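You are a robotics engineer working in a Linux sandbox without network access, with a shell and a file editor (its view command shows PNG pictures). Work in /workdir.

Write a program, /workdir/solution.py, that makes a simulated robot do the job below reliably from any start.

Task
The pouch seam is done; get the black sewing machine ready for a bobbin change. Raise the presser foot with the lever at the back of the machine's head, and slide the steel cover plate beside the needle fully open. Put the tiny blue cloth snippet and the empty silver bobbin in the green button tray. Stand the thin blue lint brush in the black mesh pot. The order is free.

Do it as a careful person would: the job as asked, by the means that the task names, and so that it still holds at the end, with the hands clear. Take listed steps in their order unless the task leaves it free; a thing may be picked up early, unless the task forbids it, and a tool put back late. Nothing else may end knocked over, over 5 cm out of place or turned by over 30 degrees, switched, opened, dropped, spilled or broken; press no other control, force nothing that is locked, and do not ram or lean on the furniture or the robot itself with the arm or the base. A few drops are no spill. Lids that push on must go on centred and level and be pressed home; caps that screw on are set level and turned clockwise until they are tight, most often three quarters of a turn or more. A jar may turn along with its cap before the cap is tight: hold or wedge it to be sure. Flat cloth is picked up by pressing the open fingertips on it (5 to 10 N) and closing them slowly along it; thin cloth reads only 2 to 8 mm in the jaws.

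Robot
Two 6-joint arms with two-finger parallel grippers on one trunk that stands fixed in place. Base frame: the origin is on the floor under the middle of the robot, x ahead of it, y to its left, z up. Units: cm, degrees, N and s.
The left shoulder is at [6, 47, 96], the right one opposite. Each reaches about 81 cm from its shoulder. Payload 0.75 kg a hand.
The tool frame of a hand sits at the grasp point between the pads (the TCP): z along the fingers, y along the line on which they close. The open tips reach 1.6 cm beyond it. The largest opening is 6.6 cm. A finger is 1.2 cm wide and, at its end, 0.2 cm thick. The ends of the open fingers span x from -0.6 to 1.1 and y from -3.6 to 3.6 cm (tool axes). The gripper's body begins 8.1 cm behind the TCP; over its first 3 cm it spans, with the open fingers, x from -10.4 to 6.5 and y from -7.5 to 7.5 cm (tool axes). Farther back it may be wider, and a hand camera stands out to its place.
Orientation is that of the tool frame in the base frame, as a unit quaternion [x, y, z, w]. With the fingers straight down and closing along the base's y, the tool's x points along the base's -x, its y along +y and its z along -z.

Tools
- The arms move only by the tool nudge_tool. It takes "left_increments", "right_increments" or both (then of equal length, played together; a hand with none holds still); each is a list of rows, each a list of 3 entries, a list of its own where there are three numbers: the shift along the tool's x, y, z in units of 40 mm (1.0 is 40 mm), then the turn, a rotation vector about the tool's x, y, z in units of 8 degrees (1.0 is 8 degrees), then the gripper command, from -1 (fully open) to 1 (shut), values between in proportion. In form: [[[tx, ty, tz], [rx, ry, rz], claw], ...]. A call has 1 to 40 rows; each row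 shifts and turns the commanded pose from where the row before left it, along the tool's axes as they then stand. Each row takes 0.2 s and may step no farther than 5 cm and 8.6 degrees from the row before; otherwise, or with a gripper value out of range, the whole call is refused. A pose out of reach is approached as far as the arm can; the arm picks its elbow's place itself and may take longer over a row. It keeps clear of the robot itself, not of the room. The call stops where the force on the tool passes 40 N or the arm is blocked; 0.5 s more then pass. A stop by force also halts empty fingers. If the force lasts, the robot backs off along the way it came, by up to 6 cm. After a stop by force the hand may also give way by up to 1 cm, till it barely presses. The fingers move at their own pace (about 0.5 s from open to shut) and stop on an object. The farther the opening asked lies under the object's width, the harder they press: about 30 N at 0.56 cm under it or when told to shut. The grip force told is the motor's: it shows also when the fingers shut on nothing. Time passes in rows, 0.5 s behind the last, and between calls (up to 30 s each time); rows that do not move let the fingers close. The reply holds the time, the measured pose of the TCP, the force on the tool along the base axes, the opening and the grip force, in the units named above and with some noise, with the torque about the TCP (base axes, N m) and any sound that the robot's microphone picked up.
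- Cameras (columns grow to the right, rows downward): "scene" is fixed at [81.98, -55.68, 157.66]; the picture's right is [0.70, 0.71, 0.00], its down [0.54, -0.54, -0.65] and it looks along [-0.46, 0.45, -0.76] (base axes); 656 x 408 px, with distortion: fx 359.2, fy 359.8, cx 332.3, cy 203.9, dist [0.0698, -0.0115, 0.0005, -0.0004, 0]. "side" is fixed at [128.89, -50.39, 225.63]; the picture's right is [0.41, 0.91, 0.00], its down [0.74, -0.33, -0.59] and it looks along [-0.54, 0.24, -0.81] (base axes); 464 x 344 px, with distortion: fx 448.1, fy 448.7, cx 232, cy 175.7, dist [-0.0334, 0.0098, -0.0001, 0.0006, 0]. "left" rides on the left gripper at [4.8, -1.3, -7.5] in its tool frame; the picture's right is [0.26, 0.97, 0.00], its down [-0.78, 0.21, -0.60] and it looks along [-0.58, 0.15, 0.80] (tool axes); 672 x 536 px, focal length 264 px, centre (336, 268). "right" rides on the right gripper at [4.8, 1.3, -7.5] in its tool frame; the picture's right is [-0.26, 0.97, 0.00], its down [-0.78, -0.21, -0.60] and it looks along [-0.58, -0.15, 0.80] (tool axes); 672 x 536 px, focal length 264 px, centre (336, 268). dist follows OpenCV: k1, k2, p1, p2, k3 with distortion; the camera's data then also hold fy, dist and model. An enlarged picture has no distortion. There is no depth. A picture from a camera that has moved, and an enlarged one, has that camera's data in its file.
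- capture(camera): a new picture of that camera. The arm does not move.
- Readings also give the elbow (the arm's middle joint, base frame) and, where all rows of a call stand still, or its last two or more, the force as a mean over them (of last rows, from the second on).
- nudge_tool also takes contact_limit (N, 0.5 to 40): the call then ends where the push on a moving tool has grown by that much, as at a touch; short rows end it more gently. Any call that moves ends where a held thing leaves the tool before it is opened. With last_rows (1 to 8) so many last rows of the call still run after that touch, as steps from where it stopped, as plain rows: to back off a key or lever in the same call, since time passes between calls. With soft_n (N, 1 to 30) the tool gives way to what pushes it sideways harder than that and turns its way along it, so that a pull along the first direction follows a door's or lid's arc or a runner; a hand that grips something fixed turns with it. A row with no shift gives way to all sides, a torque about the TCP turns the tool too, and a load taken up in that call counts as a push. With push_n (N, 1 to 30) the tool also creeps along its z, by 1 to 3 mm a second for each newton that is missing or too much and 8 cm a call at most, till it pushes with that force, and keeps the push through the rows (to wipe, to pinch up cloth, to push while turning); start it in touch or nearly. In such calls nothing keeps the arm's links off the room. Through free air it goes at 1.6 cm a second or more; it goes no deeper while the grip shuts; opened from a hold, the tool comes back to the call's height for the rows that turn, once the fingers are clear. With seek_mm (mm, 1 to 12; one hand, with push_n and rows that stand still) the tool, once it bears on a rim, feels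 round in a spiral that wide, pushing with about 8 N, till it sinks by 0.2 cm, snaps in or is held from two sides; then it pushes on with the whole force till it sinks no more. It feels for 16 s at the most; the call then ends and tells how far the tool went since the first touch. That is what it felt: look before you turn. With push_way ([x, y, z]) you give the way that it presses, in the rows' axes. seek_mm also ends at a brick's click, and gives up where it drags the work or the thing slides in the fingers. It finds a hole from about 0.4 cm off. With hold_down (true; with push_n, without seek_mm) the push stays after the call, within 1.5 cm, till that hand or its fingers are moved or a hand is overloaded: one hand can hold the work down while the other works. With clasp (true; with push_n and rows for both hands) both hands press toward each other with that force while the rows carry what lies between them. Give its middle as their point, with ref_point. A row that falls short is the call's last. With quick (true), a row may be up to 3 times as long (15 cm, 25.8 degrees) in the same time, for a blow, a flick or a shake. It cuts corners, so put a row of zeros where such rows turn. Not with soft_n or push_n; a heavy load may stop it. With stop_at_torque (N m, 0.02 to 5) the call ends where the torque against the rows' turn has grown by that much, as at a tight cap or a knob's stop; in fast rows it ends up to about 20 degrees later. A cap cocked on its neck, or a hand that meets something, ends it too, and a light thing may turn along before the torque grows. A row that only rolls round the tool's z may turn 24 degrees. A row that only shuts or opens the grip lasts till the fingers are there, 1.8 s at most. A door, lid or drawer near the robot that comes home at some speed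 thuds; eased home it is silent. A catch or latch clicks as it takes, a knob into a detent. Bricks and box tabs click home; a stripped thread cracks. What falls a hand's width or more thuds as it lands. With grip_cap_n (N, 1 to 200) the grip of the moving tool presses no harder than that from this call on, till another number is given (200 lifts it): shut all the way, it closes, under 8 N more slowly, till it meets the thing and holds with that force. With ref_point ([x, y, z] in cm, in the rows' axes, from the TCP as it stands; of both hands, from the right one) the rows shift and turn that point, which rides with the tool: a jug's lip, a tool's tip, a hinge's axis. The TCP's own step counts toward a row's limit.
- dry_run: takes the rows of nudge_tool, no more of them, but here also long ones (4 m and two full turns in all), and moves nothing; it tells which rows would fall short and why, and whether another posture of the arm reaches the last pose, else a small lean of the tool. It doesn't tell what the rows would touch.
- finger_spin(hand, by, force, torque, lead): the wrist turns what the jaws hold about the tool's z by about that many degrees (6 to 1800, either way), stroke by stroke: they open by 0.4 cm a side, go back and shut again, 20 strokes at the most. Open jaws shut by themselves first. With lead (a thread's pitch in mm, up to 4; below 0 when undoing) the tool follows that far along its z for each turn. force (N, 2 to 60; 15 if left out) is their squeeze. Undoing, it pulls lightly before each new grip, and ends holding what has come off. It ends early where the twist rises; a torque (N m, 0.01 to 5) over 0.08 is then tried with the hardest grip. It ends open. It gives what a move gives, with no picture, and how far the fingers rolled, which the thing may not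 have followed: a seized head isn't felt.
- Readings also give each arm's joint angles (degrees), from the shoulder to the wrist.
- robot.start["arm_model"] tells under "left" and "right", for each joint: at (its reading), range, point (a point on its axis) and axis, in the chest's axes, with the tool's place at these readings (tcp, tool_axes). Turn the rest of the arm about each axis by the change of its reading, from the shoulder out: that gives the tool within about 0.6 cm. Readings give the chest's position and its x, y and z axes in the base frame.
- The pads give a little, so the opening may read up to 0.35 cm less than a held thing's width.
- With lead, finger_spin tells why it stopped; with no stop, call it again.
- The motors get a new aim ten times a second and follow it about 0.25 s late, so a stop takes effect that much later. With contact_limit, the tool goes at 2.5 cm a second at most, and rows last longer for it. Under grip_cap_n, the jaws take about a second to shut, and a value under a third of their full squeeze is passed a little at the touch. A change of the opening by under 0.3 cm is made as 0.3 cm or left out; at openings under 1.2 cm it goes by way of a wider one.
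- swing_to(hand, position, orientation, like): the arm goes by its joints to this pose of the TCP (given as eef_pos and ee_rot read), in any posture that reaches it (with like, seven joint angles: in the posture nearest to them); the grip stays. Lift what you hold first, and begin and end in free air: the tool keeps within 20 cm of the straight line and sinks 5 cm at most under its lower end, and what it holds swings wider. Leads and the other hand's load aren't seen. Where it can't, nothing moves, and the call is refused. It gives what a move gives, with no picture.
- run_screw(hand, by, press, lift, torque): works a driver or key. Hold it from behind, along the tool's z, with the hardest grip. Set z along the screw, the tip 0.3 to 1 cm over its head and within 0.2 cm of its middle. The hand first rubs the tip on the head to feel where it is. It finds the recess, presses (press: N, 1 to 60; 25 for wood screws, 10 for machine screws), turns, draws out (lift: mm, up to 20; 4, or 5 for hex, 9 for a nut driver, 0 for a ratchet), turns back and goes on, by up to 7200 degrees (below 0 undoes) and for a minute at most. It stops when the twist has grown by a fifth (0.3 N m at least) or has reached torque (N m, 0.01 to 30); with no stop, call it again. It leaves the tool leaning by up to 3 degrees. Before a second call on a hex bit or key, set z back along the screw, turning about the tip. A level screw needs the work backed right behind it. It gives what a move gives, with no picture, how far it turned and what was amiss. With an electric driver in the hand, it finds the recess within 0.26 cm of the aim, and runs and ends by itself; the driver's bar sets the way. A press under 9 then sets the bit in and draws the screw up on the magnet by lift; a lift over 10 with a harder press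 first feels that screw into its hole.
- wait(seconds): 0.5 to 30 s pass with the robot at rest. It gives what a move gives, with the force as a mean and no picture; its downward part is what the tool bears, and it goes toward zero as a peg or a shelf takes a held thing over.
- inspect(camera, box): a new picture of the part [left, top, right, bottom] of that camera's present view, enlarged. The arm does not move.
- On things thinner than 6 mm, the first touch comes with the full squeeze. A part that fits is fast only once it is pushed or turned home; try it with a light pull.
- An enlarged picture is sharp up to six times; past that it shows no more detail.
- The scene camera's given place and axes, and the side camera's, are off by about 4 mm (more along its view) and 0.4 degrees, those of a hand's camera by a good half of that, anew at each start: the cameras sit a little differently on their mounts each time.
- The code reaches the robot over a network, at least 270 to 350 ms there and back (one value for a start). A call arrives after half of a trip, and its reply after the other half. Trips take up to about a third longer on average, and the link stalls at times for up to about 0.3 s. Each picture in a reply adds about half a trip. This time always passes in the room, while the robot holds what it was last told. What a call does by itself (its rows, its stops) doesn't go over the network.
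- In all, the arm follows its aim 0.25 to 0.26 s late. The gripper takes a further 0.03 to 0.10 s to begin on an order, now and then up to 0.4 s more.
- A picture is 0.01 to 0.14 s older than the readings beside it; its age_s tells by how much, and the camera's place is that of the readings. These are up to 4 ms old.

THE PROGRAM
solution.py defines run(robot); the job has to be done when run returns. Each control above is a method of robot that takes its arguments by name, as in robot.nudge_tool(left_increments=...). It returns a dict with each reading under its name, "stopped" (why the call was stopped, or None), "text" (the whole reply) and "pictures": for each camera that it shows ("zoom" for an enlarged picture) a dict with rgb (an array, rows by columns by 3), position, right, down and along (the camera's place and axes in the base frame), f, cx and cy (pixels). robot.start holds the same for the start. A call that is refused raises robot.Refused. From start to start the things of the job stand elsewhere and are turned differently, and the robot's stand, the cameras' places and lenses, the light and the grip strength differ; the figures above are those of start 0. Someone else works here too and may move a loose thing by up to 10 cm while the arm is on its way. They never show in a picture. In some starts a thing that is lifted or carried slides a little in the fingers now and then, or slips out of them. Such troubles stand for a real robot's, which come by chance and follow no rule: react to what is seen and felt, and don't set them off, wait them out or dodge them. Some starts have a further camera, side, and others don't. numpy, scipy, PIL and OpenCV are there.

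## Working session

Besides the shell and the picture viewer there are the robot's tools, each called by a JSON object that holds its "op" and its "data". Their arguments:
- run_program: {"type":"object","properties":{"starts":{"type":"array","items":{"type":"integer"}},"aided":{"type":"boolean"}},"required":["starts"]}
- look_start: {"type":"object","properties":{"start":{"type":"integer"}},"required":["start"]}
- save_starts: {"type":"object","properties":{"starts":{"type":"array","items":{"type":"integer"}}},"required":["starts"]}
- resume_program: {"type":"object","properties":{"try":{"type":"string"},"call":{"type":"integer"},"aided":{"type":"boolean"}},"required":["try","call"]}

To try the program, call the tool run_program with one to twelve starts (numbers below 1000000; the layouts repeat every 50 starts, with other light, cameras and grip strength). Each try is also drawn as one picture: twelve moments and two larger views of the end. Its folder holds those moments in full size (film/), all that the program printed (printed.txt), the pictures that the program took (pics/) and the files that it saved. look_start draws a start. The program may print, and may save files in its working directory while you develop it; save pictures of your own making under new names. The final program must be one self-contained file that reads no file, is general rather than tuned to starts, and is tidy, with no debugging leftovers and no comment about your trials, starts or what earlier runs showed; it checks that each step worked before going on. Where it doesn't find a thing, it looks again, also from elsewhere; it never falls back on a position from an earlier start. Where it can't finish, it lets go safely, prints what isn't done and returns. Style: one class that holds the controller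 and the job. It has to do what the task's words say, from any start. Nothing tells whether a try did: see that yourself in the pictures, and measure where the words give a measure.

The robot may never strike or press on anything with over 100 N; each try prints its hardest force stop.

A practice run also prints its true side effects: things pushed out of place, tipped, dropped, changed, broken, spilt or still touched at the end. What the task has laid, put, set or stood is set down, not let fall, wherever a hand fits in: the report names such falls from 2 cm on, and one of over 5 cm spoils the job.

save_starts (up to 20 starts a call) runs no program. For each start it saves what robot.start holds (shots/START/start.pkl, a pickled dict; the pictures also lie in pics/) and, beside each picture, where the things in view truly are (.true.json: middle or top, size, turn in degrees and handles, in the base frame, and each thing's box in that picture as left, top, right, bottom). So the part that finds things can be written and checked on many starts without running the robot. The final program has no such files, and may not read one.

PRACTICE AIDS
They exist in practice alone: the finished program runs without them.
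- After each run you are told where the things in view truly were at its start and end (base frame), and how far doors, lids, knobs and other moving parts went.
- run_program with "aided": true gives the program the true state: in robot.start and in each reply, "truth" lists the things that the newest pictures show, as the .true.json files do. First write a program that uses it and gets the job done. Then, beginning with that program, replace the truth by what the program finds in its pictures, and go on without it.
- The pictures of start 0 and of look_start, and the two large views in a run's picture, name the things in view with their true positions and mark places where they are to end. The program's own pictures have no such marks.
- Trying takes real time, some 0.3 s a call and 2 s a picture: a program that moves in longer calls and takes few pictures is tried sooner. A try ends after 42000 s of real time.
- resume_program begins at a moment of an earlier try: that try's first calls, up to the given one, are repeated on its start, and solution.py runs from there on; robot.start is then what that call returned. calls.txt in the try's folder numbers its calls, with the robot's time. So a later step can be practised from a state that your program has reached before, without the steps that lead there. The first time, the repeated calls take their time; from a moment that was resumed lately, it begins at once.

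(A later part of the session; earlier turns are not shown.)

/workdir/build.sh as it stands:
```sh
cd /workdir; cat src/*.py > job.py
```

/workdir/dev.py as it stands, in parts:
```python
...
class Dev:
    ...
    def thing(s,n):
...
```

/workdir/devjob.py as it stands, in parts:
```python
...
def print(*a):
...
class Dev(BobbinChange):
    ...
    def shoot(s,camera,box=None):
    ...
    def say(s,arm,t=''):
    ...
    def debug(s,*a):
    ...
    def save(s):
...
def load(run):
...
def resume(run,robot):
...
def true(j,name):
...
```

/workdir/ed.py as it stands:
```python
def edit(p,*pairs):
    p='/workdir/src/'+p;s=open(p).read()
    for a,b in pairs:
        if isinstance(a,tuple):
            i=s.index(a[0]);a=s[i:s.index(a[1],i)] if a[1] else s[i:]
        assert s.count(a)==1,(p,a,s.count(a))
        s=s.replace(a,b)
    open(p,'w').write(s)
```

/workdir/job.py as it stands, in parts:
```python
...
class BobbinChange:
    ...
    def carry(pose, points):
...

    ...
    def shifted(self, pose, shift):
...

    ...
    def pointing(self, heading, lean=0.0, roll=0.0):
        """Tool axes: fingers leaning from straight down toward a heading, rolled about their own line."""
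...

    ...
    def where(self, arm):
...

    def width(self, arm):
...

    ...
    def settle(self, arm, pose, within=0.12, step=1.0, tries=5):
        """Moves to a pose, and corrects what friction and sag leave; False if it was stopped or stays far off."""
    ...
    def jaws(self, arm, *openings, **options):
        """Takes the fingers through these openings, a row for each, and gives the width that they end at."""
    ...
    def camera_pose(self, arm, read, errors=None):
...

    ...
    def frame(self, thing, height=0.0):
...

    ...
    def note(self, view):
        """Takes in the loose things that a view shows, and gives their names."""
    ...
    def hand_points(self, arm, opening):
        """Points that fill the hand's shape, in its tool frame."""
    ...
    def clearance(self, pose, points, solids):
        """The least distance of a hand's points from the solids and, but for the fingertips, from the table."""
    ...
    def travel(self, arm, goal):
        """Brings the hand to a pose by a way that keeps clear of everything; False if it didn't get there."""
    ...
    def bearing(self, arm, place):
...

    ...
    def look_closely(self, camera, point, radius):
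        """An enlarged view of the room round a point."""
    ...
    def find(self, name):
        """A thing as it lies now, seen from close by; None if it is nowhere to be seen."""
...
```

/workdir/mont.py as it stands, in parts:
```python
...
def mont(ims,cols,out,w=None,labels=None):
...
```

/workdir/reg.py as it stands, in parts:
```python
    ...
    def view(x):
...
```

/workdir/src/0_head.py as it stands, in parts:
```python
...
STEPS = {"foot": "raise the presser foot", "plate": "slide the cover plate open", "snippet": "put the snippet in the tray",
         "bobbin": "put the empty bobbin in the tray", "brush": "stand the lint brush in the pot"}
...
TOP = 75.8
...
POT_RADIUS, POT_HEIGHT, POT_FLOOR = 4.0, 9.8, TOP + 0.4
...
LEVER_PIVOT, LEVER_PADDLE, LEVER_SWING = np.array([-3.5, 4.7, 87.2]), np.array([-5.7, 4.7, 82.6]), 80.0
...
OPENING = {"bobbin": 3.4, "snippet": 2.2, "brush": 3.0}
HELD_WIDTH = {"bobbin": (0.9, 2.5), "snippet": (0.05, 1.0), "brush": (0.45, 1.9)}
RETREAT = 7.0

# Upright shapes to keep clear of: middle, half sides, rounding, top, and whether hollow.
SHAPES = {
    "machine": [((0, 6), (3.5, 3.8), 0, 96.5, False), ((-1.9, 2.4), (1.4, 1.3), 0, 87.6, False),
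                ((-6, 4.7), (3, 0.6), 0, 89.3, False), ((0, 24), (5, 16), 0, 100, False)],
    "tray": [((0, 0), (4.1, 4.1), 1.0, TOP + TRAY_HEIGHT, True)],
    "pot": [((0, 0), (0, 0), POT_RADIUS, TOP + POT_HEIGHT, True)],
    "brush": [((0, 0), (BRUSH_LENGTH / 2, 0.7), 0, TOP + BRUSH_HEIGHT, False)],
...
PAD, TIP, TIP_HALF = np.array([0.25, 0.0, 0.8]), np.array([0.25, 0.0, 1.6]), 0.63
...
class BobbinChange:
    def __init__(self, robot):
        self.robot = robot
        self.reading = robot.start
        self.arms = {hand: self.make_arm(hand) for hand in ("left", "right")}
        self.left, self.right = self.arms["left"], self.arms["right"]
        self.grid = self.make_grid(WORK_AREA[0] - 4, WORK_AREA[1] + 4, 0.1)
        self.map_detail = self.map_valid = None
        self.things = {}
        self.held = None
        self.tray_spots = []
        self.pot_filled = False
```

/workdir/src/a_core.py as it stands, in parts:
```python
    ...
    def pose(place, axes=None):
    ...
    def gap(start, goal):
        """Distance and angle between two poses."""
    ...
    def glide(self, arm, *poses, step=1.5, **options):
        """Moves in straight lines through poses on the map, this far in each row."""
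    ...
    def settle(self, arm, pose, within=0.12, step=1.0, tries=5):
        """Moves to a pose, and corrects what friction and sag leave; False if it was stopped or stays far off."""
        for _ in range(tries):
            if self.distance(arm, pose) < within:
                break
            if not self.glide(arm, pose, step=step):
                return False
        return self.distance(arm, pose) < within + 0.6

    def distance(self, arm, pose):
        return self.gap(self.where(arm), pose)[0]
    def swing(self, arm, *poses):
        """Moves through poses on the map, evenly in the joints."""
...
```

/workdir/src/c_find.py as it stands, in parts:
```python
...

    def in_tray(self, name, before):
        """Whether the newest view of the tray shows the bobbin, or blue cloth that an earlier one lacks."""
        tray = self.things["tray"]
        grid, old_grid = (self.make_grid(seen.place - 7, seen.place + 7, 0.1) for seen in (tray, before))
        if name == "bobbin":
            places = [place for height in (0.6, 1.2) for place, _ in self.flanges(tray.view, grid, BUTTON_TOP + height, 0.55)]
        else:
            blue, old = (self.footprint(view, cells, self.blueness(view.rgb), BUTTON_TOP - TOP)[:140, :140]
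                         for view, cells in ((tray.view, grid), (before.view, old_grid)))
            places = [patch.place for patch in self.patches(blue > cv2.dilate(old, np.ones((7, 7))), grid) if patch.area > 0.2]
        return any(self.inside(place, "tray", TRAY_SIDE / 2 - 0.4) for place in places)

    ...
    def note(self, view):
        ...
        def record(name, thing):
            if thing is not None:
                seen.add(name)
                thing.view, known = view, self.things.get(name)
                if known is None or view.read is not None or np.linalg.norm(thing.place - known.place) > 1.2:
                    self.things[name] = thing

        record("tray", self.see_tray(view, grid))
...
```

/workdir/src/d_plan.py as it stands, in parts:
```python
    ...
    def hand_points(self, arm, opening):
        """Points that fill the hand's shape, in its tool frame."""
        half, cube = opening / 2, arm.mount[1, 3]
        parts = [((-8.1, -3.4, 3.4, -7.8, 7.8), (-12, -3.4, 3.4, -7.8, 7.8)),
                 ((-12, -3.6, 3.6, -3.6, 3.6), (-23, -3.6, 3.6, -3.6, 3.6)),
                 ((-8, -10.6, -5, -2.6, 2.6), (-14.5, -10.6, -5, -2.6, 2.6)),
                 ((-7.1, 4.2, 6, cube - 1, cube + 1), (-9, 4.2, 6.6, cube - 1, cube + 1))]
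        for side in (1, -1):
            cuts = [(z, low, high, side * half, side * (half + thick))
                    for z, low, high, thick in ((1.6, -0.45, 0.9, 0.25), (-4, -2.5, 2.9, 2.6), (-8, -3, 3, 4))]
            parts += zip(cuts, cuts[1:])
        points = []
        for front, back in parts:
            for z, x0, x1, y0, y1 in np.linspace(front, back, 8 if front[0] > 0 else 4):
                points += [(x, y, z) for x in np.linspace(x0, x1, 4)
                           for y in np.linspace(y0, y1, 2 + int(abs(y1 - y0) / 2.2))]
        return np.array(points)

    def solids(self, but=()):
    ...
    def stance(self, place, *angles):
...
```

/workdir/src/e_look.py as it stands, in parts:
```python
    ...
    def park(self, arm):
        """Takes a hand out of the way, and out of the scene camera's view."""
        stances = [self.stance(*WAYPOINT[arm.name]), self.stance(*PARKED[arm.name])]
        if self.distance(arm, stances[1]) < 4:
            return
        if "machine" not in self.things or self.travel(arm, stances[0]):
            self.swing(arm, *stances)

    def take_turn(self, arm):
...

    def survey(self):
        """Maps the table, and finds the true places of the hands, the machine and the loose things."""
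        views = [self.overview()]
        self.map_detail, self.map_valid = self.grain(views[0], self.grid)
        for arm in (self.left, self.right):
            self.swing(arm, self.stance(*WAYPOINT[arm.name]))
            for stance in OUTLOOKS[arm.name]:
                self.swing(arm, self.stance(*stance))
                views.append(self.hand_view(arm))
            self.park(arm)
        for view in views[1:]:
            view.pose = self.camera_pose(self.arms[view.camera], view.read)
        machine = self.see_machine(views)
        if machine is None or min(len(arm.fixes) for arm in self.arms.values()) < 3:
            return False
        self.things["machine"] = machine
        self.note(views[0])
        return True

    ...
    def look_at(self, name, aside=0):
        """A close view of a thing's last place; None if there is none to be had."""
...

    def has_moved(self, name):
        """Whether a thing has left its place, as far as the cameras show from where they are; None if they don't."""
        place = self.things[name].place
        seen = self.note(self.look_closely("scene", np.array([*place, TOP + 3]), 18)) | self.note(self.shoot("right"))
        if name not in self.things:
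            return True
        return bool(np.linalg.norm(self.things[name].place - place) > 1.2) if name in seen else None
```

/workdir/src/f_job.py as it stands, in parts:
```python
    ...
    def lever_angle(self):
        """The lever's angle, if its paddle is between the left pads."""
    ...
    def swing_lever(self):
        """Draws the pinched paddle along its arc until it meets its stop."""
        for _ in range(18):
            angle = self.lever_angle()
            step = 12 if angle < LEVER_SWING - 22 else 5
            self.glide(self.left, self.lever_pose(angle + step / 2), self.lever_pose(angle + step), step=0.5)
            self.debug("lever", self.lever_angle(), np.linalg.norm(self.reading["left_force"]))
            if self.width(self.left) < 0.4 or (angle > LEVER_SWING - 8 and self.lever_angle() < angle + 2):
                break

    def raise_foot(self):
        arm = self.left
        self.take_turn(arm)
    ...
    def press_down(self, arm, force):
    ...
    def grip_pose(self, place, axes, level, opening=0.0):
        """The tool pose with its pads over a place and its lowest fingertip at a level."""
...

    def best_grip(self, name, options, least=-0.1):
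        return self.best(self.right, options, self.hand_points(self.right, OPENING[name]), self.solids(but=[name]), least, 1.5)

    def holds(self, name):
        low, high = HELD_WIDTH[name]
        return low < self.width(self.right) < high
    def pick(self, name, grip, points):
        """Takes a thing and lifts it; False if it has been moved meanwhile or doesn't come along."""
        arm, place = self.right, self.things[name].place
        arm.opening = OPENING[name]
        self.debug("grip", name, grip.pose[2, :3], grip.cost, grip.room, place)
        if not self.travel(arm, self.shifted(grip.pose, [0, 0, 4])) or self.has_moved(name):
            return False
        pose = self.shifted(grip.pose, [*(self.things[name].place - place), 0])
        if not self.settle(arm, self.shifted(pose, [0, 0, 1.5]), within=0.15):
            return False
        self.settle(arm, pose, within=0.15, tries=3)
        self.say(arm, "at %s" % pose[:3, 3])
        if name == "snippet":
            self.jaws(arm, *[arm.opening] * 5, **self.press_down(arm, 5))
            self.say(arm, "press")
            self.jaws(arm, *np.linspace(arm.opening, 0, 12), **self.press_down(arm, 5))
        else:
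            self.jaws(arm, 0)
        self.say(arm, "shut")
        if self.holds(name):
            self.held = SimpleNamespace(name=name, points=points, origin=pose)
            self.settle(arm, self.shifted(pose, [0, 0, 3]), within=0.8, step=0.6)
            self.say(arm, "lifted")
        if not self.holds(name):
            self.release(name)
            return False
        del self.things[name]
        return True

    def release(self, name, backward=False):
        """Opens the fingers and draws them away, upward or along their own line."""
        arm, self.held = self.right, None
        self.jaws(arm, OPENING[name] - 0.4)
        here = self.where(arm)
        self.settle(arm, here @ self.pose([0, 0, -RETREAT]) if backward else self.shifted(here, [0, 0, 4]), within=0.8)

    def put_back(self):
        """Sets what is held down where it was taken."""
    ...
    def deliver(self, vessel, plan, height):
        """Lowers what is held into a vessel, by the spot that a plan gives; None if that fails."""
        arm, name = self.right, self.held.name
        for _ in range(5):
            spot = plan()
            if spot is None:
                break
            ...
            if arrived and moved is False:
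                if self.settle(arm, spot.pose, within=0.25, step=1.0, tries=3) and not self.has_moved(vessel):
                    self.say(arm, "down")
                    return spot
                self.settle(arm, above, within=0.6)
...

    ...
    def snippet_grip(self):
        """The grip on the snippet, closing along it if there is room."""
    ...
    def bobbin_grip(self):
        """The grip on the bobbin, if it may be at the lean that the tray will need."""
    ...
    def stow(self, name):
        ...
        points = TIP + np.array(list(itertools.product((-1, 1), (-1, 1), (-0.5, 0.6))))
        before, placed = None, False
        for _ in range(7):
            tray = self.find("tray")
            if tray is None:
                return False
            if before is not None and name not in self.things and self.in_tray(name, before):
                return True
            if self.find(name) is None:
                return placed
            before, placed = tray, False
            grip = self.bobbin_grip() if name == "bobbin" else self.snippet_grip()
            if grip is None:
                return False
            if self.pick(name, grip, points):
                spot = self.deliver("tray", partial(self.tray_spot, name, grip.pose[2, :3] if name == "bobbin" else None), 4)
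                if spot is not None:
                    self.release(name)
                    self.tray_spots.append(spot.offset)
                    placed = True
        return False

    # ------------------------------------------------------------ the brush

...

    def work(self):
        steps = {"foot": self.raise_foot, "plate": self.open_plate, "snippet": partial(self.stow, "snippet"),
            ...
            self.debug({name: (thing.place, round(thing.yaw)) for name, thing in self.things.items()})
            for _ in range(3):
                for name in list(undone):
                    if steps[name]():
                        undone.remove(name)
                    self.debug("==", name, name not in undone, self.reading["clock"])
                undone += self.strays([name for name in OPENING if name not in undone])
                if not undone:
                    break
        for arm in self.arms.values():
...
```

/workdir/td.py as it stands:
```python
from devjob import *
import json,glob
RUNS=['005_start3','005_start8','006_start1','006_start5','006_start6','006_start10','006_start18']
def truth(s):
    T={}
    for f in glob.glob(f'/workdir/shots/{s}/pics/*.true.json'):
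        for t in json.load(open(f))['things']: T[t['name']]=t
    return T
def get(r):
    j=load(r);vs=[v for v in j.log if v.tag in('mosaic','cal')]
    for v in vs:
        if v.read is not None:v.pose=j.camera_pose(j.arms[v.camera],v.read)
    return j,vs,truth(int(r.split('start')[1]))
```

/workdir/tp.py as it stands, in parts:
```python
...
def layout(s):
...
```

```bash
cd /workdir && cat > solution.py <<'E'
import sys
sys.path.insert(0,'/workdir')
from devjob import *
def run(robot):
    j=resume('012_start7',robot);a=j.right
    def peek(t):
        j.look_closely('scene',j.where(a)[:3,3],8);s=[x for x in j.truth if 'snip' in x['name']];builtins.print(t,j.reading['clock'],j.width(a),j.reading['right_finger_force'],s and (s[0]['centre'],s[0]['lies_open']))
    a.opening=0
    peek('before')
    for cap in (15,8,4,2):
        j.jaws(a,0,0,0,grip_cap_n=cap);peek('cap %s'%cap)
    for o in (0.55,0.9,1.3,1.8,2.4,3):
        j.jaws(a,o);peek('open %s'%o)
E
```

```text
(no output)
```

{"op": "resume_program", "data": {"try": "012_start7", "call": 114, "aided": true}}

```text
start 7: the program ran to its end; ended at 280 s after 21 calls; force stops 0; side effects: button is still touched; button is still touched; picture: runs/014_start7/film.png
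truly, at the start (base frame, cm): presser foot lever middle [34.9, 20.3, 83.9], turned to -0.0 degrees (shut 0.0, open 80.0); slide plate middle [40.0, 15.6, 75.9], slid to 0.0 (shut 0.0, open 5.2); cloth snippet middle [37.2, -2.9, 76.0], its own corners [[37.8, -3.7, 75.8], [37.5, -1.6, 75.8], [36.7, -1.5, 76.0], [36.8, -4.0, 76.2]], 100% lying open; button tray middle [51.2, 2.0, 77.2], turned 100.0 degrees; empty bobbin middle [48.0, -20.8, 76.4], turned 92.0 degrees; lint brush middle [53.2, -12.6, 76.2], turned -44.0 degrees; pen pot middle [51.2, -32.2, 80.7], turned 30.0 degrees; foot pressure screw middle [38.2, 20.4, 95.6], turned to 0.0 degrees (shut -180.0, open 180.0); thread take-up lever middle [40.0, 18.7, 92.0], slid to -0.0 (shut -3.5, open 1.2); thread tension dial middle [38.1, 17.8, 86.1], turned to 0.0 degrees (shut -120.0, open 120.0); needle bar middle [39.6, 20.1, 86.5], slid to 0.77 (shut -0.3, open 2.9); table leaf middle [42.9, -15.1, 74.9], turned to -0.0 degrees (shut 0.0, open 119.0); presser foot middle [38.4, 20.0, 81.6], slid to -0.0 (shut 0.0, open 1.0); button middle [49.1, -1.3, 76.4], turned -43.0 degrees; pink bobbin middle [34.0, -29.4, 76.4], turned 90.0 degrees; button middle [49.3, 1.2, 76.5], turned -6.0 degrees
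truly, at the end (base frame, cm): presser foot lever middle [33.0, 20.3, 88.2], turned to 80.0 degrees (shut 0.0, open 80.0); slide plate middle [40.0, 10.5, 75.9], slid to 5.17 (shut 0.0, open 5.2); cloth snippet middle [52.5, 3.7, 76.7], its own corners [[53.2, 3.2, 76.4], [52.5, 4.2, 76.4], [52.0, 4.7, 77.0], [52.1, 2.9, 76.4]], 86% lying open; button tray middle [51.2, 2.0, 77.2], turned 100.0 degrees; empty bobbin middle [48.0, -20.8, 76.4], turned 92.0 degrees; lint brush middle [53.2, -12.6, 76.2], turned -44.0 degrees; pen pot middle [51.2, -32.2, 80.7], turned 30.0 degrees; button middle [51.1, 4.2, 76.5], turned -81.0 degrees; button middle [52.0, 0.9, 76.5], turned -118.0 degrees; button middle [53.7, 4.6, 76.5], turned 169.0 degrees; button middle [49.3, 1.2, 76.4], turned -6.0 degrees; button middle [54.1, 1.8, 76.5], turned 132.0 degrees; button middle [48.2, 4.5, 76.4], turned 31.0 degrees; button middle [52.3, -1.4, 76.5], turned -155.0 degrees; button middle [49.1, -1.3, 76.4], turned -43.0 degrees; button middle [54.5, -0.6, 76.5], turned 95.0 degrees
truly, parts that move: presser foot lever turns from 0 (shut) to 80 (open) degrees: -0 at the start, -0 to 80 on the way, 80 at the end; slide plate slides from 0 (shut) to 52 (open) mm: 0 at the start, 0 to 51.7 on the way, 51.7 at the end; foot pressure screw turns from -180 (shut) to 180 (open) degrees: 0 at the start, 0 to 0 on the way, 0 at the end; thread take-up lever slides from -35 (shut) to 12 (open) mm: -0 at the start, -0 to -0 on the way, -0 at the end; thread tension dial turns from -120 (shut) to 120 (open) degrees: 0 at the start, 0 to 0 on the way, 0 at the end; needle bar slides from -3 (shut) to 29 (open) mm: 7.7 at the start, 7.7 to 7.7 on the way, 7.7 at the end; table leaf turns from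 0 (shut) to 119 (open) degrees: -0 at the start, -0 to -0 on the way, -0 at the end; presser foot slides from 0 (shut) to 10 (open) mm: -0 at the start, -0 to -0 on the way, -0 at the end
before 259.0 0.12 33.3 ([52.1, 3.4, 77.3], 0.52)
cap 15 261.7 0.17 16.8 ([52.0, 3.4, 77.2], 0.52)
cap 8 263.8 0.2 8.5 ([52.0, 3.4, 77.2], 0.54)
cap 4 265.8 0.23 3.8 ([52.0, 3.4, 77.2], 0.54)
cap 2 267.8 0.23 4.2 ([52.0, 3.4, 77.2], 0.54)
open 0.55 270.1 0.58 0.0 ([52.7, 3.6, 76.8], 0.83)
open 0.9 272.3 0.96 0.1 ([52.7, 3.6, 76.8], 0.81)
open 1.3 274.4 1.25 0.0 ([52.7, 3.6, 76.8], 0.83)
open 1.8 276.1 1.86 0.0 ([52.6, 3.6, 76.8], 0.77)
open 2.4 277.7 2.44 0.1 ([52.5, 3.7, 76.8], 0.83)
open 3 279.6 3.04 0.2 ([52.5, 3.7, 76.7], 0.86)
```

```bash
cd /workdir
python - <<'E'
from ed import edit
edit('f_job.py',
('''            self.jaws(arm, *np.linspace(arm.opening, 0, 12), **self.press_down(arm, 5))
''','''            self.jaws(arm, *np.linspace(arm.opening, 0, 8), 0, 0, 0, grip_cap_n=CLOTH_SQUEEZE, **self.press_down(arm, 5))
'''),
('''        arm, self.held = self.right, None
        self.jaws(arm, OPENING[name] - 0.4)
''','''        arm, self.held = self.right, None
        if name == "snippet":
            self.jaws(arm, 0, 0, 0, grip_cap_n=CLOTH_SQUEEZE / 2)
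            self.jaws(arm, *np.repeat([0.55, 0.9, 1.3], 3))
        self.jaws(arm, OPENING[name] - 0.4, grip_cap_n=FULL_SQUEEZE)
'''))
edit('0_head.py',('RETREAT = 7.0\n','RETREAT = 7.0\n\n# In N. Folded cloth is held lightly, or it jumps away when it is let go.\nCLOTH_SQUEEZE, FULL_SQUEEZE = 7, 200\n'),
('"snippet": (0.05, 1.0)','"snippet": (0.03, 1.0)'))
E
sh build.sh; awk '$2>190 && $2<222' runs/012_start18/calls.txt
cat > solution.py <<'E'
import sys
sys.path.insert(0,'/workdir')
from devjob import *
def run(robot):
    j=resume('012_start18',robot);a=j.right
    j.right.opening=j.left.opening=6.6
    pts=TIP + np.array(list(itertools.product((-1, 1), (-1, 1), (-0.5, 0.6))))
    rng=np.random.default_rng(0);home=j.things['snippet'].place.copy()
    try:
      for k in range(14):
        s=j.find('snippet')
        if s is None:builtins.print('lost',true(j,'cloth snippet'));break
        t0=true(j,'cloth snippet');g=j.snippet_grip()
        ok=j.pick('snippet',g,pts);w=j.width(a);f=j.reading['right_finger_force'];w2=None
        if ok:
            lean=rng.uniform(0,45);p=j.grip_pose(home+rng.uniform(-1,1,2),j.pointing(j.bearing(a,home)+rng.uniform(-20,20),lean),TOP+rng.uniform(.3,1.0))
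            j.travel(a,j.shifted(p,[0,0,6]));w2=j.width(a);j.settle(a,p,within=.25);tip=j.carry(j.where(a),TIP);j.release('snippet')
            j.things['snippet']=SimpleNamespace(place=tip[:2],yaw=0)
        j.shoot('right')
        builtins.print(k,'seen',round(s.length,1),round(s.breadth,1),t0[0][1],ok,w,f,w2,'tip',tip[:2] if ok else '','->',true(j,'cloth snippet'))
    finally:j.save()
E
```

```text
85 193.9 s nudge_tool
86 194.3 s capture
87 199.6 s nudge_tool
88 200.7 s nudge_tool
89 206.1 s nudge_tool
90 212.4 s nudge_tool
91 213.4 s nudge_tool
92 214.5 s nudge_tool
93 214.8 s capture
94 218.6 s nudge_tool
95 218.9 s capture
```

{"op": "resume_program", "data": {"try": "012_start18", "call": 93, "aided": true}}

```text
start 18: the program ran to its end; ended at 760 s after 322 calls; force stops 0; side effects: none; picture: runs/015_start18/film.png
truly, at the start (base frame, cm): presser foot lever middle [39.9, 20.3, 83.9], turned to -0.0 degrees (shut 0.0, open 80.0); slide plate middle [45.0, 15.6, 75.9], slid to 0.0 (shut 0.0, open 5.2); cloth snippet middle [42.2, -2.9, 76.0], its own corners [[42.8, -3.7, 75.8], [42.5, -1.6, 75.8], [41.7, -1.5, 76.0], [41.8, -4.0, 76.2]], 100% lying open; button tray middle [61.4, -7.9, 77.1], turned -19.0 degrees; empty bobbin middle [59.2, -16.8, 76.4], turned -17.0 degrees; lint brush middle [37.3, -11.7, 76.2], turned 36.0 degrees; pen pot middle [56.7, -25.7, 80.7], turned -79.0 degrees; foot pressure screw middle [43.2, 20.4, 95.6], turned to 0.0 degrees (shut -180.0, open 180.0); thread take-up lever middle [45.0, 18.7, 92.0], slid to -0.0 (shut -3.5, open 1.2); thread tension dial middle [43.1, 17.8, 86.1], turned to 0.0 degrees (shut -120.0, open 120.0); needle bar middle [44.6, 20.1, 86.5], slid to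 0.77 (shut -0.3, open 2.9); presser foot middle [43.4, 20.0, 81.6], slid to -0.0 (shut 0.0, open 1.0); navy thread spool middle [45.0, 41.8, 96.8], turned 90.0 degrees; pink bobbin middle [39.0, -28.4, 76.4], turned 90.0 degrees; table leaf middle [47.9, -15.1, 74.9], turned to -0.0 degrees (shut 0.0, open 119.0); bobbin winder lever middle [41.9, 46.2, 95.4], turned to 0.0 degrees (shut 0.0, open 50.0)
truly, at the end (base frame, cm): presser foot lever middle [38.0, 20.3, 88.2], turned to 80.0 degrees (shut 0.0, open 80.0); slide plate middle [45.0, 10.5, 75.9], slid to 5.16 (shut 0.0, open 5.2); cloth snippet middle [41.3, -4.0, 76.3], its own corners [[41.8, -4.1, 76.1], [41.5, -4.1, 76.3], [40.8, -4.5, 76.0], [41.2, -3.6, 76.5]], 38% lying open; button tray middle [61.4, -7.9, 77.1], turned -19.0 degrees; empty bobbin middle [59.2, -16.8, 76.4], turned -18.0 degrees; lint brush middle [37.3, -11.7, 76.2], turned 36.0 degrees; pen pot middle [56.7, -25.7, 80.7], turned -79.0 degrees; table leaf middle [47.9, -15.1, 74.9], turned to -0.0 degrees (shut 0.0, open 119.0); button middle [57.4, -9.6, 76.4], turned -24.0 degrees; button middle [58.2, -7.4, 76.4], turned 87.0 degrees; button middle [59.6, -4.4, 76.4], turned -162.0 degrees; button middle [59.8, -10.3, 76.4], turned 13.0 degrees; button middle [60.6, -8.1, 76.4], turned 124.0 degrees; button middle [61.7, -5.8, 76.4], turned -125.0 degrees; navy bobbin middle [45.0, 16.0, 75.0], turned 90.0 degrees; thread tension dial middle [43.1, 17.8, 86.1], turned to 0.0 degrees (shut -120.0, open 120.0)
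truly, parts that move: presser foot lever turns from 0 (shut) to 80 (open) degrees: -0 at the start, -0 to 80 on the way, 80 at the end; slide plate slides from 0 (shut) to 52 (open) mm: 0 at the start, 0 to 52 on the way, 51.6 at the end; foot pressure screw turns from -180 (shut) to 180 (open) degrees: 0 at the start, 0 to 0 on the way, 0 at the end; thread take-up lever slides from -35 (shut) to 12 (open) mm: -0 at the start, -0 to -0 on the way, -0 at the end; thread tension dial turns from -120 (shut) to 120 (open) degrees: 0 at the start, 0 to 0 on the way, 0 at the end; needle bar slides from -3 (shut) to 29 (open) mm: 7.7 at the start, 7.7 to 7.7 on the way, 7.7 at the end; presser foot slides from 0 (shut) to 10 (open) mm: -0 at the start, -0 to 8.3 on the way, 8.3 at the end; table leaf turns from 0 (shut) to 119 (open) degrees: -0 at the start, -0 to -0 on the way, -0 at the end
0 seen 3.1 0.9 1.0 True 0.18 7.8 0.18 tip [42.41 -2.72] -> [([42.0, -3.4, 76.2], 0.83)]
1 seen 2.3 0.9 0.83 True 0.22 7.8 0.22 tip [43.08 -1.09] -> [([42.6, -1.5, 76.4], 0.59)]
2 seen 1.6 0.8 0.59 True 0.2 7.0 0.19 tip [41.91 -1.1 ] -> [([40.7, -2.4, 76.3], 0.65)]
3 seen 1.6 0.7 0.65 False 1.76 0.0 None tip  -> [([40.8, -4.1, 76.2], 0.77)]
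4 seen 1.9 1.0 0.77 True 0.29 7.7 0.29 tip [43.59 -1.72] -> [([42.0, -3.7, 76.3], 0.45)]
5 seen 1.2 1.0 0.45 True 0.24 8.7 0.24 tip [42.01 -1.43] -> [([41.4, -3.0, 76.0], 0.63)]
6 seen 1.5 0.9 0.63 True 0.49 4.4 0.25 tip [43.95 -0.68] -> [([43.6, -1.8, 76.1], 0.47)]
7 seen 1.1 0.9 0.47 True 0.24 8.3 0.24 tip [42.78 -2.38] -> [([42.6, -3.4, 76.2], 0.47)]
8 seen 1.0 0.9 0.47 True 0.25 9.4 0.25 tip [42.96 -0.98] -> [([42.4, -1.9, 76.3], 0.5)]
9 seen 1.4 0.9 0.5 True 0.22 8.0 0.2 tip [42.5  -1.73] -> [([40.8, -3.6, 76.2], 0.52)]
10 seen 1.2 0.9 0.52 True 0.28 7.5 0.28 tip [42.48 -1.31] -> [([41.6, -2.7, 76.3], 0.41)]
11 seen 1.3 0.7 0.41 True 0.31 4.7 0.31 tip [42.45 -1.  ] -> [([41.1, -2.2, 76.3], 0.36)]
12 seen 0.9 0.9 0.36 True 0.22 8.8 0.22 tip [42.71 -1.27] -> [([41.8, -3.2, 76.2], 0.43)]
13 seen 1.1 0.8 0.43 True 0.28 7.9 0.28 tip [42.14 -2.61] -> [([41.3, -4.0, 76.3], 0.38)]
```

```bash
cd /workdir
cat > t14.py <<'E'
from td import *
j=load('012_start18');a=j.right
m0=next(v for v in j.log if v.tag=='mosaic');j.things={'machine':j.things['machine']};j.pot_filled=False;j.note(m0)
for i,v in enumerate(j.log):
    if v.reading['clock']<312 and v.camera=='right' and v.reading['clock']>200:
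        v.pose=j.camera_pose(a,v.read);s=j.note(v)
        if v.reading['clock']>280:print(i,v.reading['clock'],{n:(j.things[n].place,round(float(j.things[n].score),2)) for n in s if n!='snippet'})
pts=j.hand_points(a,3.4)
for m in j.moves:
    if 303<m[4]['clock']<319 or 343<m[4]['clock']<351:
        j.reading=m[4];P=j.where(a);out=[]
        for nm in('pot','tray'):
            sol=[(j.frame(j.things[nm]),*SHAPES[nm][0][1:])]
            c=[j.clearance(P,p[None],sol) for p in pts];k=np.argmin(c);out.append((nm,round(c[k],2),pts[k],j.carry(P,pts[k])))
        print(m[4]['clock'],P[:3,3],m[4]['right_force'],out)
from mont import mont
vs=[v for v in j.log if 300<v.reading['clock']<345]
mont([v.rgb[...,::-1] for v in vs][:9],3,'v/a.png',560,[v.reading['clock'] for v in vs])
E
python t14.py
```

```text
24 282.9 {'tray': (array([61.91, -7.04]), 0.58)}
25 287.0 {'tray': (array([61.81, -7.02]), 0.57)}
26 291.9 {'tray': (array([61.91, -7.05]), 0.32)}
27 295.3 {'bobbin': (array([ 59.7, -15.9]), 0.73), 'tray': (array([61.85, -7.  ]), 0.55)}
28 298.9 {'pot': (array([ 57.5, -25. ]), 0.5), 'bobbin': (array([ 59.7, -16. ]), 0.77), 'tray': (array([61.82, -7.1 ]), 0.46)}
30 306.3 {'tray': (array([61.85, -7.07]), 0.28)}
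304.3 [ 59.13 -16.09  89.63] [-19.2, -16.7, -1.5] [('pot', np.float64(3.8), array([ 0.9 , -1.95,  1.6 ]), array([ 58.78, -18.03,  87.81])), ('tray', np.float64(9.69), array([0.9 , 1.95, 1.6 ]), array([ 59.8 , -14.26,  87.8 ]))]
306.3 [ 59.23 -15.43  82.03] [4.7, 4.5, 4.4] [('pot', np.float64(1.79), array([-2.21, -3.96, -3.2 ]), array([ 58.18, -19.28,  85.9 ])), ('tray', np.float64(2.48), array([0.9 , 1.95, 1.6 ]), array([ 59.9 , -13.58,  80.22]))]
309.6 [ 59.42 -16.01  79.24] [5.8, 4.6, 4.4] [('pot', np.float64(0.61), array([-2.67, -4.77, -5.33]), array([ 57.3 , -20.39,  85.12])), ('tray', np.float64(1.39), array([ 1.76,  2.96, -0.8 ]), array([ 58.36, -12.66,  78.88]))]
310.6 [ 59.29 -15.9   79.36] [-17.6, -16.1, 4.6] [('pot', np.float64(0.75), array([-2.67, -4.77, -5.33]), array([ 57.22, -20.25,  85.28])), ('tray', np.float64(1.37), array([ 1.76,  2.96, -0.8 ]), array([ 58.22, -12.55,  79.  ]))]
312.1 [ 59.45 -15.61  78.97] [-6.4, -3.3, 14.7] [('pot', np.float64(0.88), array([-1.13, -7.8 , -8.1 ]), array([ 53.84, -22.2 ,  86.24])), ('tray', np.float64(0.92), array([ 2.04,  3.29, -1.6 ]), array([ 57.74, -11.78,  79.05]))]
313.3 [ 59.65 -15.49  78.99] [-20.6, -13.2, 23.6] [('pot', np.float64(0.79), array([-1.13, -7.8 , -8.1 ]), array([ 54.04, -22.13,  86.21])), ('tray', np.float64(0.8), array([ 1.76,  2.96, -0.8 ]), array([ 58.52, -12.16,  78.6 ]))]
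314.5 [ 59.74 -15.4   79.01] [-7.2, -1.2, 28.6] [('pot', np.float64(0.72), array([-1.13, -7.8 , -8.1 ]), array([ 54.13, -22.11,  86.17])), ('tray', np.float64(0.71), array([ 1.76,  2.96, -0.8 ]), array([ 58.6 , -12.08,  78.63]))]
315.7 [ 59.77 -15.35  79.01] [7.0, 12.0, 29.2] [('pot', np.float64(0.72), array([-1.13, -7.8 , -8.1 ]), array([ 54.17, -22.06,  86.18])), ('tray', np.float64(0.66), array([ 1.76,  2.96, -0.8 ]), array([ 58.62, -12.04,  78.63]))]
318.2 [ 59.76 -15.44  79.08] [-6.3, -6.6, 0.9] [('pot', np.float64(0.79), array([-1.13, -7.8 , -8.1 ]), array([ 54.17, -22.13,  86.28])), ('tray', np.float64(0.77), array([ 1.76,  2.96, -0.8 ]), array([ 58.61, -12.13,  78.68]))]
343.4 [ 59.   -16.01  79.09] [10.6, 7.2, -7.5] [('pot', np.float64(0.91), array([-2.67, -4.77, -5.33]), array([ 56.41, -20.22,  84.91])), ('tray', np.float64(1.26), array([ 2.04,  3.29, -1.6 ]), array([ 57.35, -12.15,  78.98]))]
344.4 [ 59.2  -15.64  79.55] [-3.9, -2.3, -6.1] [('pot', np.float64(1.1), array([-2.67, -4.77, -5.33]), array([ 56.63, -19.98,  85.29])), ('tray', np.float64(1.22), array([ 1.76,  2.96, -0.8 ]), array([ 58.15, -12.3 ,  79.08]))]
345.4 [ 59.26 -15.75  79.7 ] [1.2, 0.4, 3.2] [('pot', np.float64(1.04), array([-2.67, -4.77, -5.33]), array([ 56.68, -20.02,  85.47])), ('tray', np.float64(1.36), array([ 1.76,  2.96, -0.8 ]), array([ 58.22, -12.42,  79.18]))]
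346.5 [ 58.92 -16.27  78.92] [4.1, 4.2, 3.8] [('pot', np.float64(0.68), array([-2.67, -4.77, -5.33]), array([ 56.36, -20.46,  84.77])), ('tray', np.float64(1.37), array([ 2.33,  3.63, -2.4 ]), array([ 56.7 , -11.88,  79.26]))]
347.7 [ 59.35 -15.88  77.92] [-16.7, -13.4, 6.4] [('pot', np.float64(0.75), array([-3.4, -7.8, -8.1]), array([ 54.85, -22.75,  86.31])), ('tray', np.float64(0.43), array([ 2.61,  3.96, -3.2 ]), array([ 56.44, -11.01,  78.68]))]
349.0 [ 59.21 -15.9   77.82] [11.3, 8.0, -7.0] [('pot', np.float64(0.54), array([-3.4, -7.8, -8.1]), array([ 54.68, -22.87,  86.12])), ('tray', np.float64(0.46), array([ 2.61,  3.96, -3.2 ]), array([ 56.27, -11.05,  78.62]))]
350.2 [ 59.16 -15.86  77.83] [11.6, 8.4, 0.3] [('pot', np.float64(0.52), array([-3.4, -7.8, -8.1]), array([ 54.6 , -22.83,  86.12])), ('tray', np.float64(0.44), array([ 2.61,  3.96, -3.2 ]), array([ 56.24, -11.  ,  78.63]))]
```

View /workdir/v/a.png

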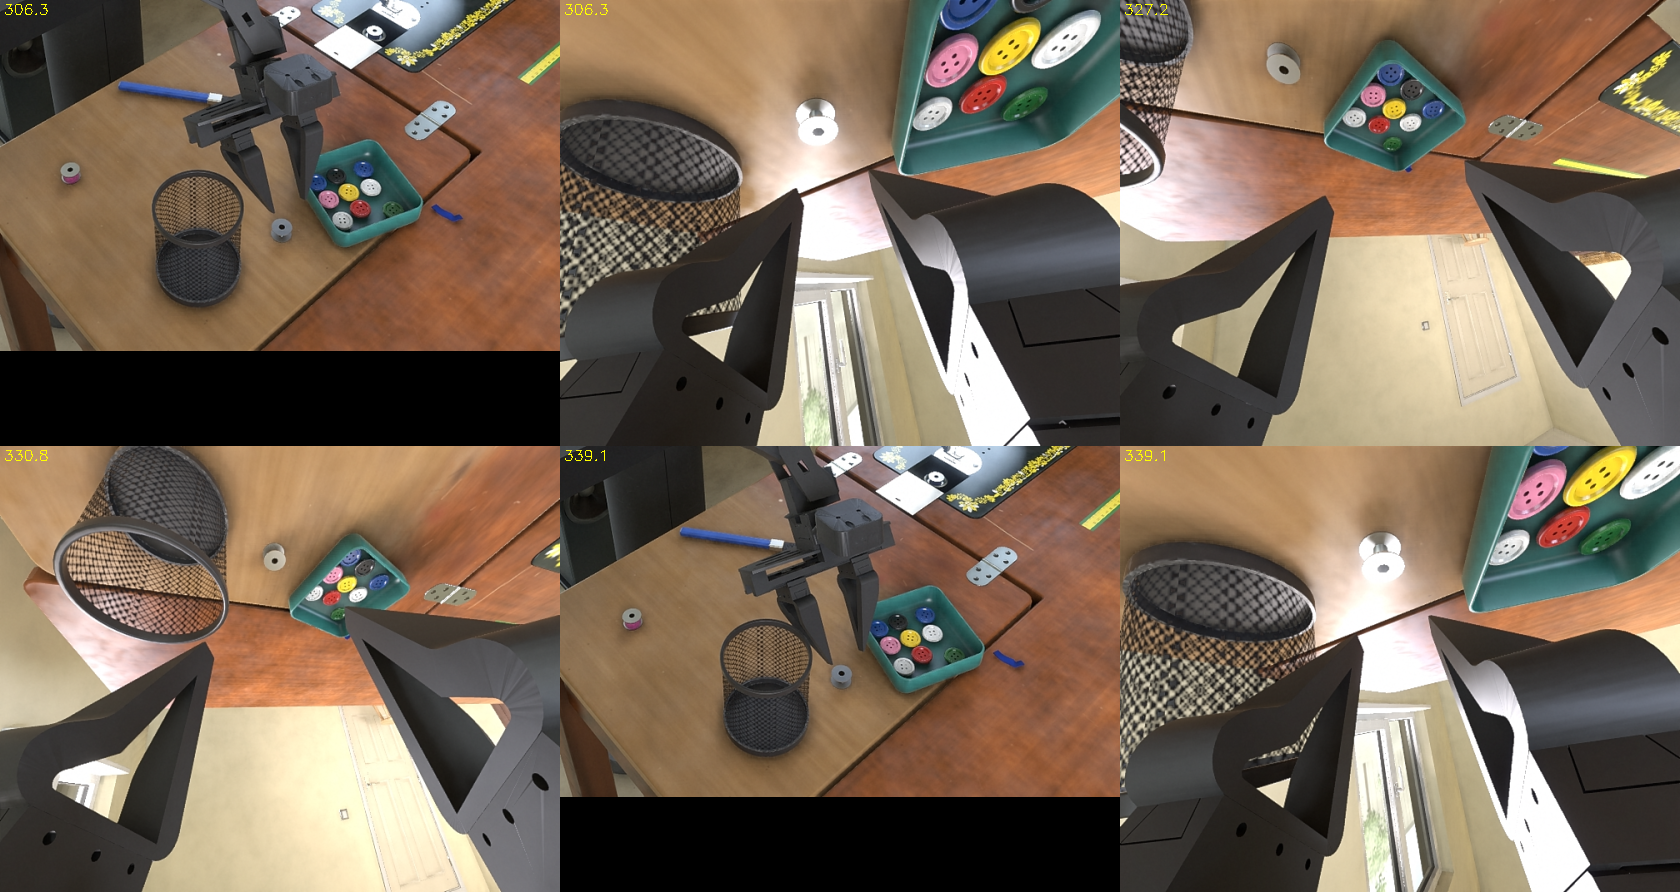

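```bash
cd /workdir && for r in runs/011* runs/012*; do echo -n "$(basename $r): "; grep -E "^lever|STOP" $r/dbg.txt | cut -c1-30 | sed 's/lever //' | awk '{printf "%s/%s  ", int($1), int($2)}'; echo; done; cat t5.py tp.py
```

```text
011_start0: 
011_start1: 
011_start7: 
012_start14: 9/18  20/21  32/19  42/20  53/18  66/13  71/16  77/18  80/18  80/21  
012_start18: 10/23  24/23  34/25  46/26  57/22  70/14  72/14  78/16  79/19  
012_start3: 9/18  20/21  32/22  41/21  51/20  62/18  64/21  70/24  74/30  78/34  81/39  0/0  82/4  
012_start6: 9/22  21/24  32/24  44/24  54/21  65/19  72/18  79/19  81/25  81/29  
012_start7: 10/26  22/27  35/28  48/30  61/18  69/20  75/19  79/20  79/30  
012_start8: 8/22  19/22  29/24  40/21  49/24  59/18  61/19  69/19  76/22  80/27  80/31  
from tp import *
R=lambda x:np.round(x,1).tolist()
rng=np.random.default_rng(int(sys.argv[1]))
bad=0;t=time.time();n=0;turns=0
base=[layout(s) for s in range(20)]
for k in range(int(sys.argv[2])):
    j=base[k%20];m=j.things['machine'].place;T=j.things
    while True:
        T['tray']=SimpleNamespace(place=m+rng.uniform([2,-35],[19,-11]),yaw=rng.uniform(0,90),view=j.plain_view('scene'))
        T['pot']=SimpleNamespace(place=m+rng.uniform([-6,-50],[20,-38]),yaw=0)
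        T['brush']=SimpleNamespace(place=m+rng.uniform([-12,-43],[17,-18]),yaw=rng.uniform(0,360))
        T['bobbin']=SimpleNamespace(place=m+rng.uniform([-2,-45],[21,-20]),yaw=0)
        W=lambda b:[(f,h,r,1e9,False) for f,h,r,*_ in j.solids(but=b)]
        bp=j.brush_points(j.frame(T['brush'],TOP))
        if j.clearance(np.eye(4),bp,W(['brush']))>2.2 and j.clearance(np.eye(4),np.array([[*T['bobbin'].place,TOP]]),W(['bobbin']))>3.5 and np.linalg.norm(T['tray'].place-T['pot'].place)>13 and np.linalg.norm(T['tray'].place-T['snippet'].place)>7.5:break
    D=lambda n:round(np.linalg.norm(T[n].place-[6,-47]))
    o=[]
    if (st:=j.plate_stroke(0)) is None or (st.length<5 and j.plate_stroke(3) is None):o.append(('plate',R(T['tray'].place-m)))
    for n in('snippet','bobbin'):
        g=getattr(j,n+'_grip')();sp=g and j.tray_spot(n,g.pose[2,:3] if n=='bobbin' else None)
        if not g:o.append((n,D(n),R(T['pot'].place-T[n].place),R(T['tray'].place-T[n].place)))
        elif not sp:o.append(('tray',n,D('tray'),R(T['pot'].place-T['tray'].place)))
    h=j.standing_holds();g=j.standing_grip(T['brush'],h)
    if not g:turns+=1;g=j.turning_grip(h)
    if not g:o.append(('brush',len(h),D('brush'),D('pot'),round((T['brush'].yaw-j.bearing(j.right,T['brush'].place))%360)))
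    if o:print(k,o)
print('turns',turns,time.time()-t)
from td import *
def layout(s):
    T=truth(s);j=Dev(SimpleNamespace(start=pickle.load(open(f'shots/{s}/start.pkl','rb'))))
    for n,k in(('slide plate','machine'),('button tray','tray'),('pen pot','pot'),('lint brush','brush'),('cloth snippet','snippet'),('empty bobbin','bobbin'),('pink bobbin','wound bobbin')):
        if n in T:j.things[k]=SimpleNamespace(place=np.array(T[n]['centre'][:2]),yaw=T[n].get('yaw',90 if k=='snippet' else 0))
    return jgrep: runs/011_start0/dbg.txt: No such file or directory
grep: runs/011_start1/dbg.txt: No such file or directory
grep: runs/011_start7/dbg.txt: No such file or directory
```

```bash
cd /workdir && python - <<'E'
from ed import edit
edit('0_head.py',
('''RETREAT = 7.0
''','''RETREAT = 7.0

# A vessel whose outline fits less well than this is partly hidden, and its place is unsure.
CLEAR_FIT = {"tray": 0.26, "pot": 0.41}
'''),
('''        self.tray_spots = []
''','''        self.missed = []
        self.tray_before = {}
        self.tray_spots = []
'''),
('''    "pot": [((0, 0), (0, 0), POT_RADIUS, TOP + POT_HEIGHT, True)],''','''    "pot": [((0, 0), (0, 0), POT_RADIUS, TOP + POT_HEIGHT, False)],'''))
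edit('a_core.py',
('''        for _ in range(tries):
            if self.distance(arm, pose) < within:
                break
            if not self.glide(arm, pose, step=step):
                return False
        return self.distance(arm, pose) < within + 0.6
''','''        for _ in range(tries):
            before = self.distance(arm, pose)
            if before < within:
                break
            if not self.glide(arm, pose, step=step) or self.distance(arm, pose) > max(0.9 * before, within + 0.9):
                return False
        return self.distance(arm, pose) < within + 0.6
'''),
('False if it was stopped or stays far off."""','False if it is stopped or stays far off."""'))
edit('c_find.py',
('''            if thing is not None:
                seen.add(name)
                thing.view, known = view, self.things.get(name)
                if known is None or view.read is not None or np.linalg.norm(thing.place - known.place) > 1.2:
                    self.things[name] = thing
''','''            if thing is None:
                return
            thing.view, known = view, self.things.get(name)
            clear = name not in CLEAR_FIT or thing.score > CLEAR_FIT[name]
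            same = known is not None and np.linalg.norm(thing.place - known.place) < 1.2
            if known is None or (clear and (view.read is not None or not same)):
                self.things[name] = thing
            if known is None or clear or same:
                seen.add(name)
'''),
('''    def in_tray(self, name, before):
        """Whether the newest view of the tray shows the bobbin, or blue cloth that an earlier one lacks."""
        tray = self.things["tray"]
''','''    def in_tray(self, name):
        """Whether the newest view of the tray shows the bobbin, or blue cloth that an earlier one lacks."""
        if name in self.things or name not in self.tray_before:
            return False
        tray, before = self.things["tray"], self.tray_before[name]
'''))
edit('d_plan.py',
('''            for z, x0, x1, y0, y1 in np.linspace(front, back, 8 if front[0] > 0 else 4):
                points += [(x, y, z) for x in np.linspace(x0, x1, 4)
                           for y in np.linspace(y0, y1, 2 + int(abs(y1 - y0) / 2.2))]
''','''            for z, x0, x1, y0, y1 in np.linspace(front, back, 8 if front[0] > 0 else 4):
                spacing = 1.0 if z > -8.5 else 2.4
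                points += itertools.product(np.linspace(x0, x1, 2 + int((x1 - x0) / spacing)),
                                            np.linspace(y0, y1, 2 + int(abs(y1 - y0) / spacing)), [z])
'''))
edit('e_look.py',
('''        if self.distance(arm, stances[1]) < 4:
            return
        if "machine" not in self.things or self.travel(arm, stances[0]):
            self.swing(arm, *stances)
''','''        for _ in range(3):
            if self.distance(arm, stances[1]) < 4:
                break
            if "machine" not in self.things or self.travel(arm, stances[0]):
                self.swing(arm, *stances)
            else:
                self.settle(arm, self.where(arm) @ self.pose([0, 0, -4]), within=0.8)
'''),
('''    def survey(self):''','''    def survey(self, shift):'''),
('''                self.swing(arm, self.stance(*stance))
''','''                self.swing(arm, self.shifted(self.stance(*stance), shift))
'''),
(('    def has_moved',None),'''    def has_moved(self, name):
        """Whether a thing or its neighbours have left their places; None if the cameras don't show it from where they are."""
        before = {known: thing.place for known, thing in self.things.items()}
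        seen = self.note(self.look_closely("scene", np.array([*before[name], TOP + 3]), 18)) | self.note(self.shoot("right"))
        for known, place in before.items():
            if known not in self.things or np.linalg.norm(self.things[known].place - place) > (1.2 if known == name else 2.5):
                return True
        return False if name in seen else None
'''))
edit('f_job.py',
('''            self.debug("lever", self.lever_angle(), np.linalg.norm(self.reading["left_force"]))
            if self.width(self.left) < 0.4 or (angle > LEVER_SWING - 8 and self.lever_angle() < angle + 2):
                break
''','''            self.debug("lever", self.lever_angle(), np.linalg.norm(self.reading["left_force"]))
            stalled = angle > LEVER_SWING - 8 and self.lever_angle() < angle + 2
            pressed = self.lever_angle() > LEVER_SWING - 3 and np.linalg.norm(self.reading["left_force"]) > 30
            if stalled or pressed or self.width(self.left) < 0.4:
                break
'''),
('''    def best_grip(self, name, options, least=-0.1):
''','''    def best_grip(self, name, options, least=-0.1):
        """The best of these grips; those like one that has missed count as worse."""
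        for option in options:
            option.cost += sum(np.all(np.less(self.gap(option.pose, pose), (2, 12))) for pose in self.missed)
'''),
('''        if not self.settle(arm, self.shifted(pose, [0, 0, 1.5]), within=0.15):
            return False
        self.settle(arm, pose, within=0.15, tries=3)
        self.say(arm, "at %s" % pose[:3, 3])
''','''        self.missed.append(pose)
        if not (self.settle(arm, self.shifted(pose, [0, 0, 1.5]), within=0.15) and self.settle(arm, pose, within=0.15, tries=3)):
            self.say(arm, "BLOCKED %s" % pose[:3, 3])
            self.settle(arm, self.shifted(pose, [0, 0, 4]), within=0.8)
            return False
        self.say(arm, "at %s" % pose[:3, 3])
'''),
('''        del self.things[name]
        return True
''','''        self.missed.clear()
        del self.things[name]
        return True
'''),
('''            if not self.holds(name):
                break
            moved''','''            if not self.holds(name):
                self.say(arm, "LOST")
                break
            moved'''),
('''                if self.settle(arm, spot.pose, within=0.25, step=1.0, tries=3) and not self.has_moved(vessel):
''','''                self.settle(arm, spot.pose, within=0.25, step=1.0, tries=3)
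                if self.distance(arm, spot.pose) < 1.6 and not self.has_moved(vessel):
'''),
(('''        before, placed = None, False''','''    # ------------------------------------------------------------ the brush'''),
'''        for _ in range(7):
            tray = self.find("tray")
            if tray is None:
                return False
            if self.in_tray(name):
                return True
            if self.find(name) is None:
                return any("tray" in self.note(self.look_at("tray", aside)) and self.in_tray(name) for aside in (50, -50))
            grip = self.bobbin_grip() if name == "bobbin" else self.snippet_grip()
            if grip is None:
                return False
            self.tray_before[name] = tray
            if self.pick(name, grip, points):
                spot = self.deliver("tray", partial(self.tray_spot, name, grip.pose[2, :3] if name == "bobbin" else None), 4)
                if spot is not None:
                    self.release(name)
                    self.tray_spots.append(spot.offset)
        return False

'''),
(('    def work(self):',None),'''    def attempt(self, action, *arguments):
        """What an action gives; None if the robot refuses one of its calls."""
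        try:
            return action(*arguments)
        except self.robot.Refused as refusal:
            print("Refused:", refusal)
            return None

    def work(self):
        steps = {"foot": self.raise_foot, "plate": self.open_plate, "snippet": partial(self.stow, "snippet"),
                 "bobbin": partial(self.stow, "bobbin"), "brush": self.stand_brush}
        undone = list(steps)
        surveyed = any(self.attempt(self.survey, shift) for shift in ([0, 0, 0], [2, -3, 3], [-2, 2, 1]))
        self.debug({name: (thing.place, round(thing.yaw)) for name, thing in self.things.items()})
        for _ in range(3):
            if not (surveyed and undone):
                break
            for name in list(undone):
                if self.attempt(steps[name]):
                    undone.remove(name)
                if self.held is not None:
                    self.attempt(self.put_back)
                self.debug("==", name, name not in undone, self.reading["clock"])
            undone += self.attempt(self.strays, [name for name in OPENING if name not in undone]) or []
        for arm in self.arms.values():
            self.attempt(self.park, arm)
        print("Not done: " + "; ".join(STEPS[name] for name in undone) if undone else "All done.")
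'''))
E
sh build.sh; cp devsol.py solution.py; python t5.py 1 60; python - <<'E'
from tp import *
j=layout(0);print(len(j.hand_points(j.right,3)))
E
```

```text
18 [('bobbin', 61, [-9.0, -2.8], [-6.7, 21.9])]
turns 9 576.6255679130554
1009
```

```bash
cd /workdir && nproc && cat > t15.py <<'E'
from tp import *
R=lambda x:np.round(x,1).tolist()
for s in range(20):
    j=layout(s);T=j.things
    D=lambda n:round(np.linalg.norm(T[n].place-[6,-47]))
    g=j.bobbin_grip();g2=j.snippet_grip()
    print(s,'bob',D('bobbin'),'pot',R(T['pot'].place-T['bobbin'].place),'tray',R(T['tray'].place-T['bobbin'].place),g and (R(g.cost),R(g.room)),'snip',g2 and (R(g2.cost),R(g2.room)),flush=True)
E
(python t15.py > v/t15.txt 2>&1 &)
```

```text
2
```

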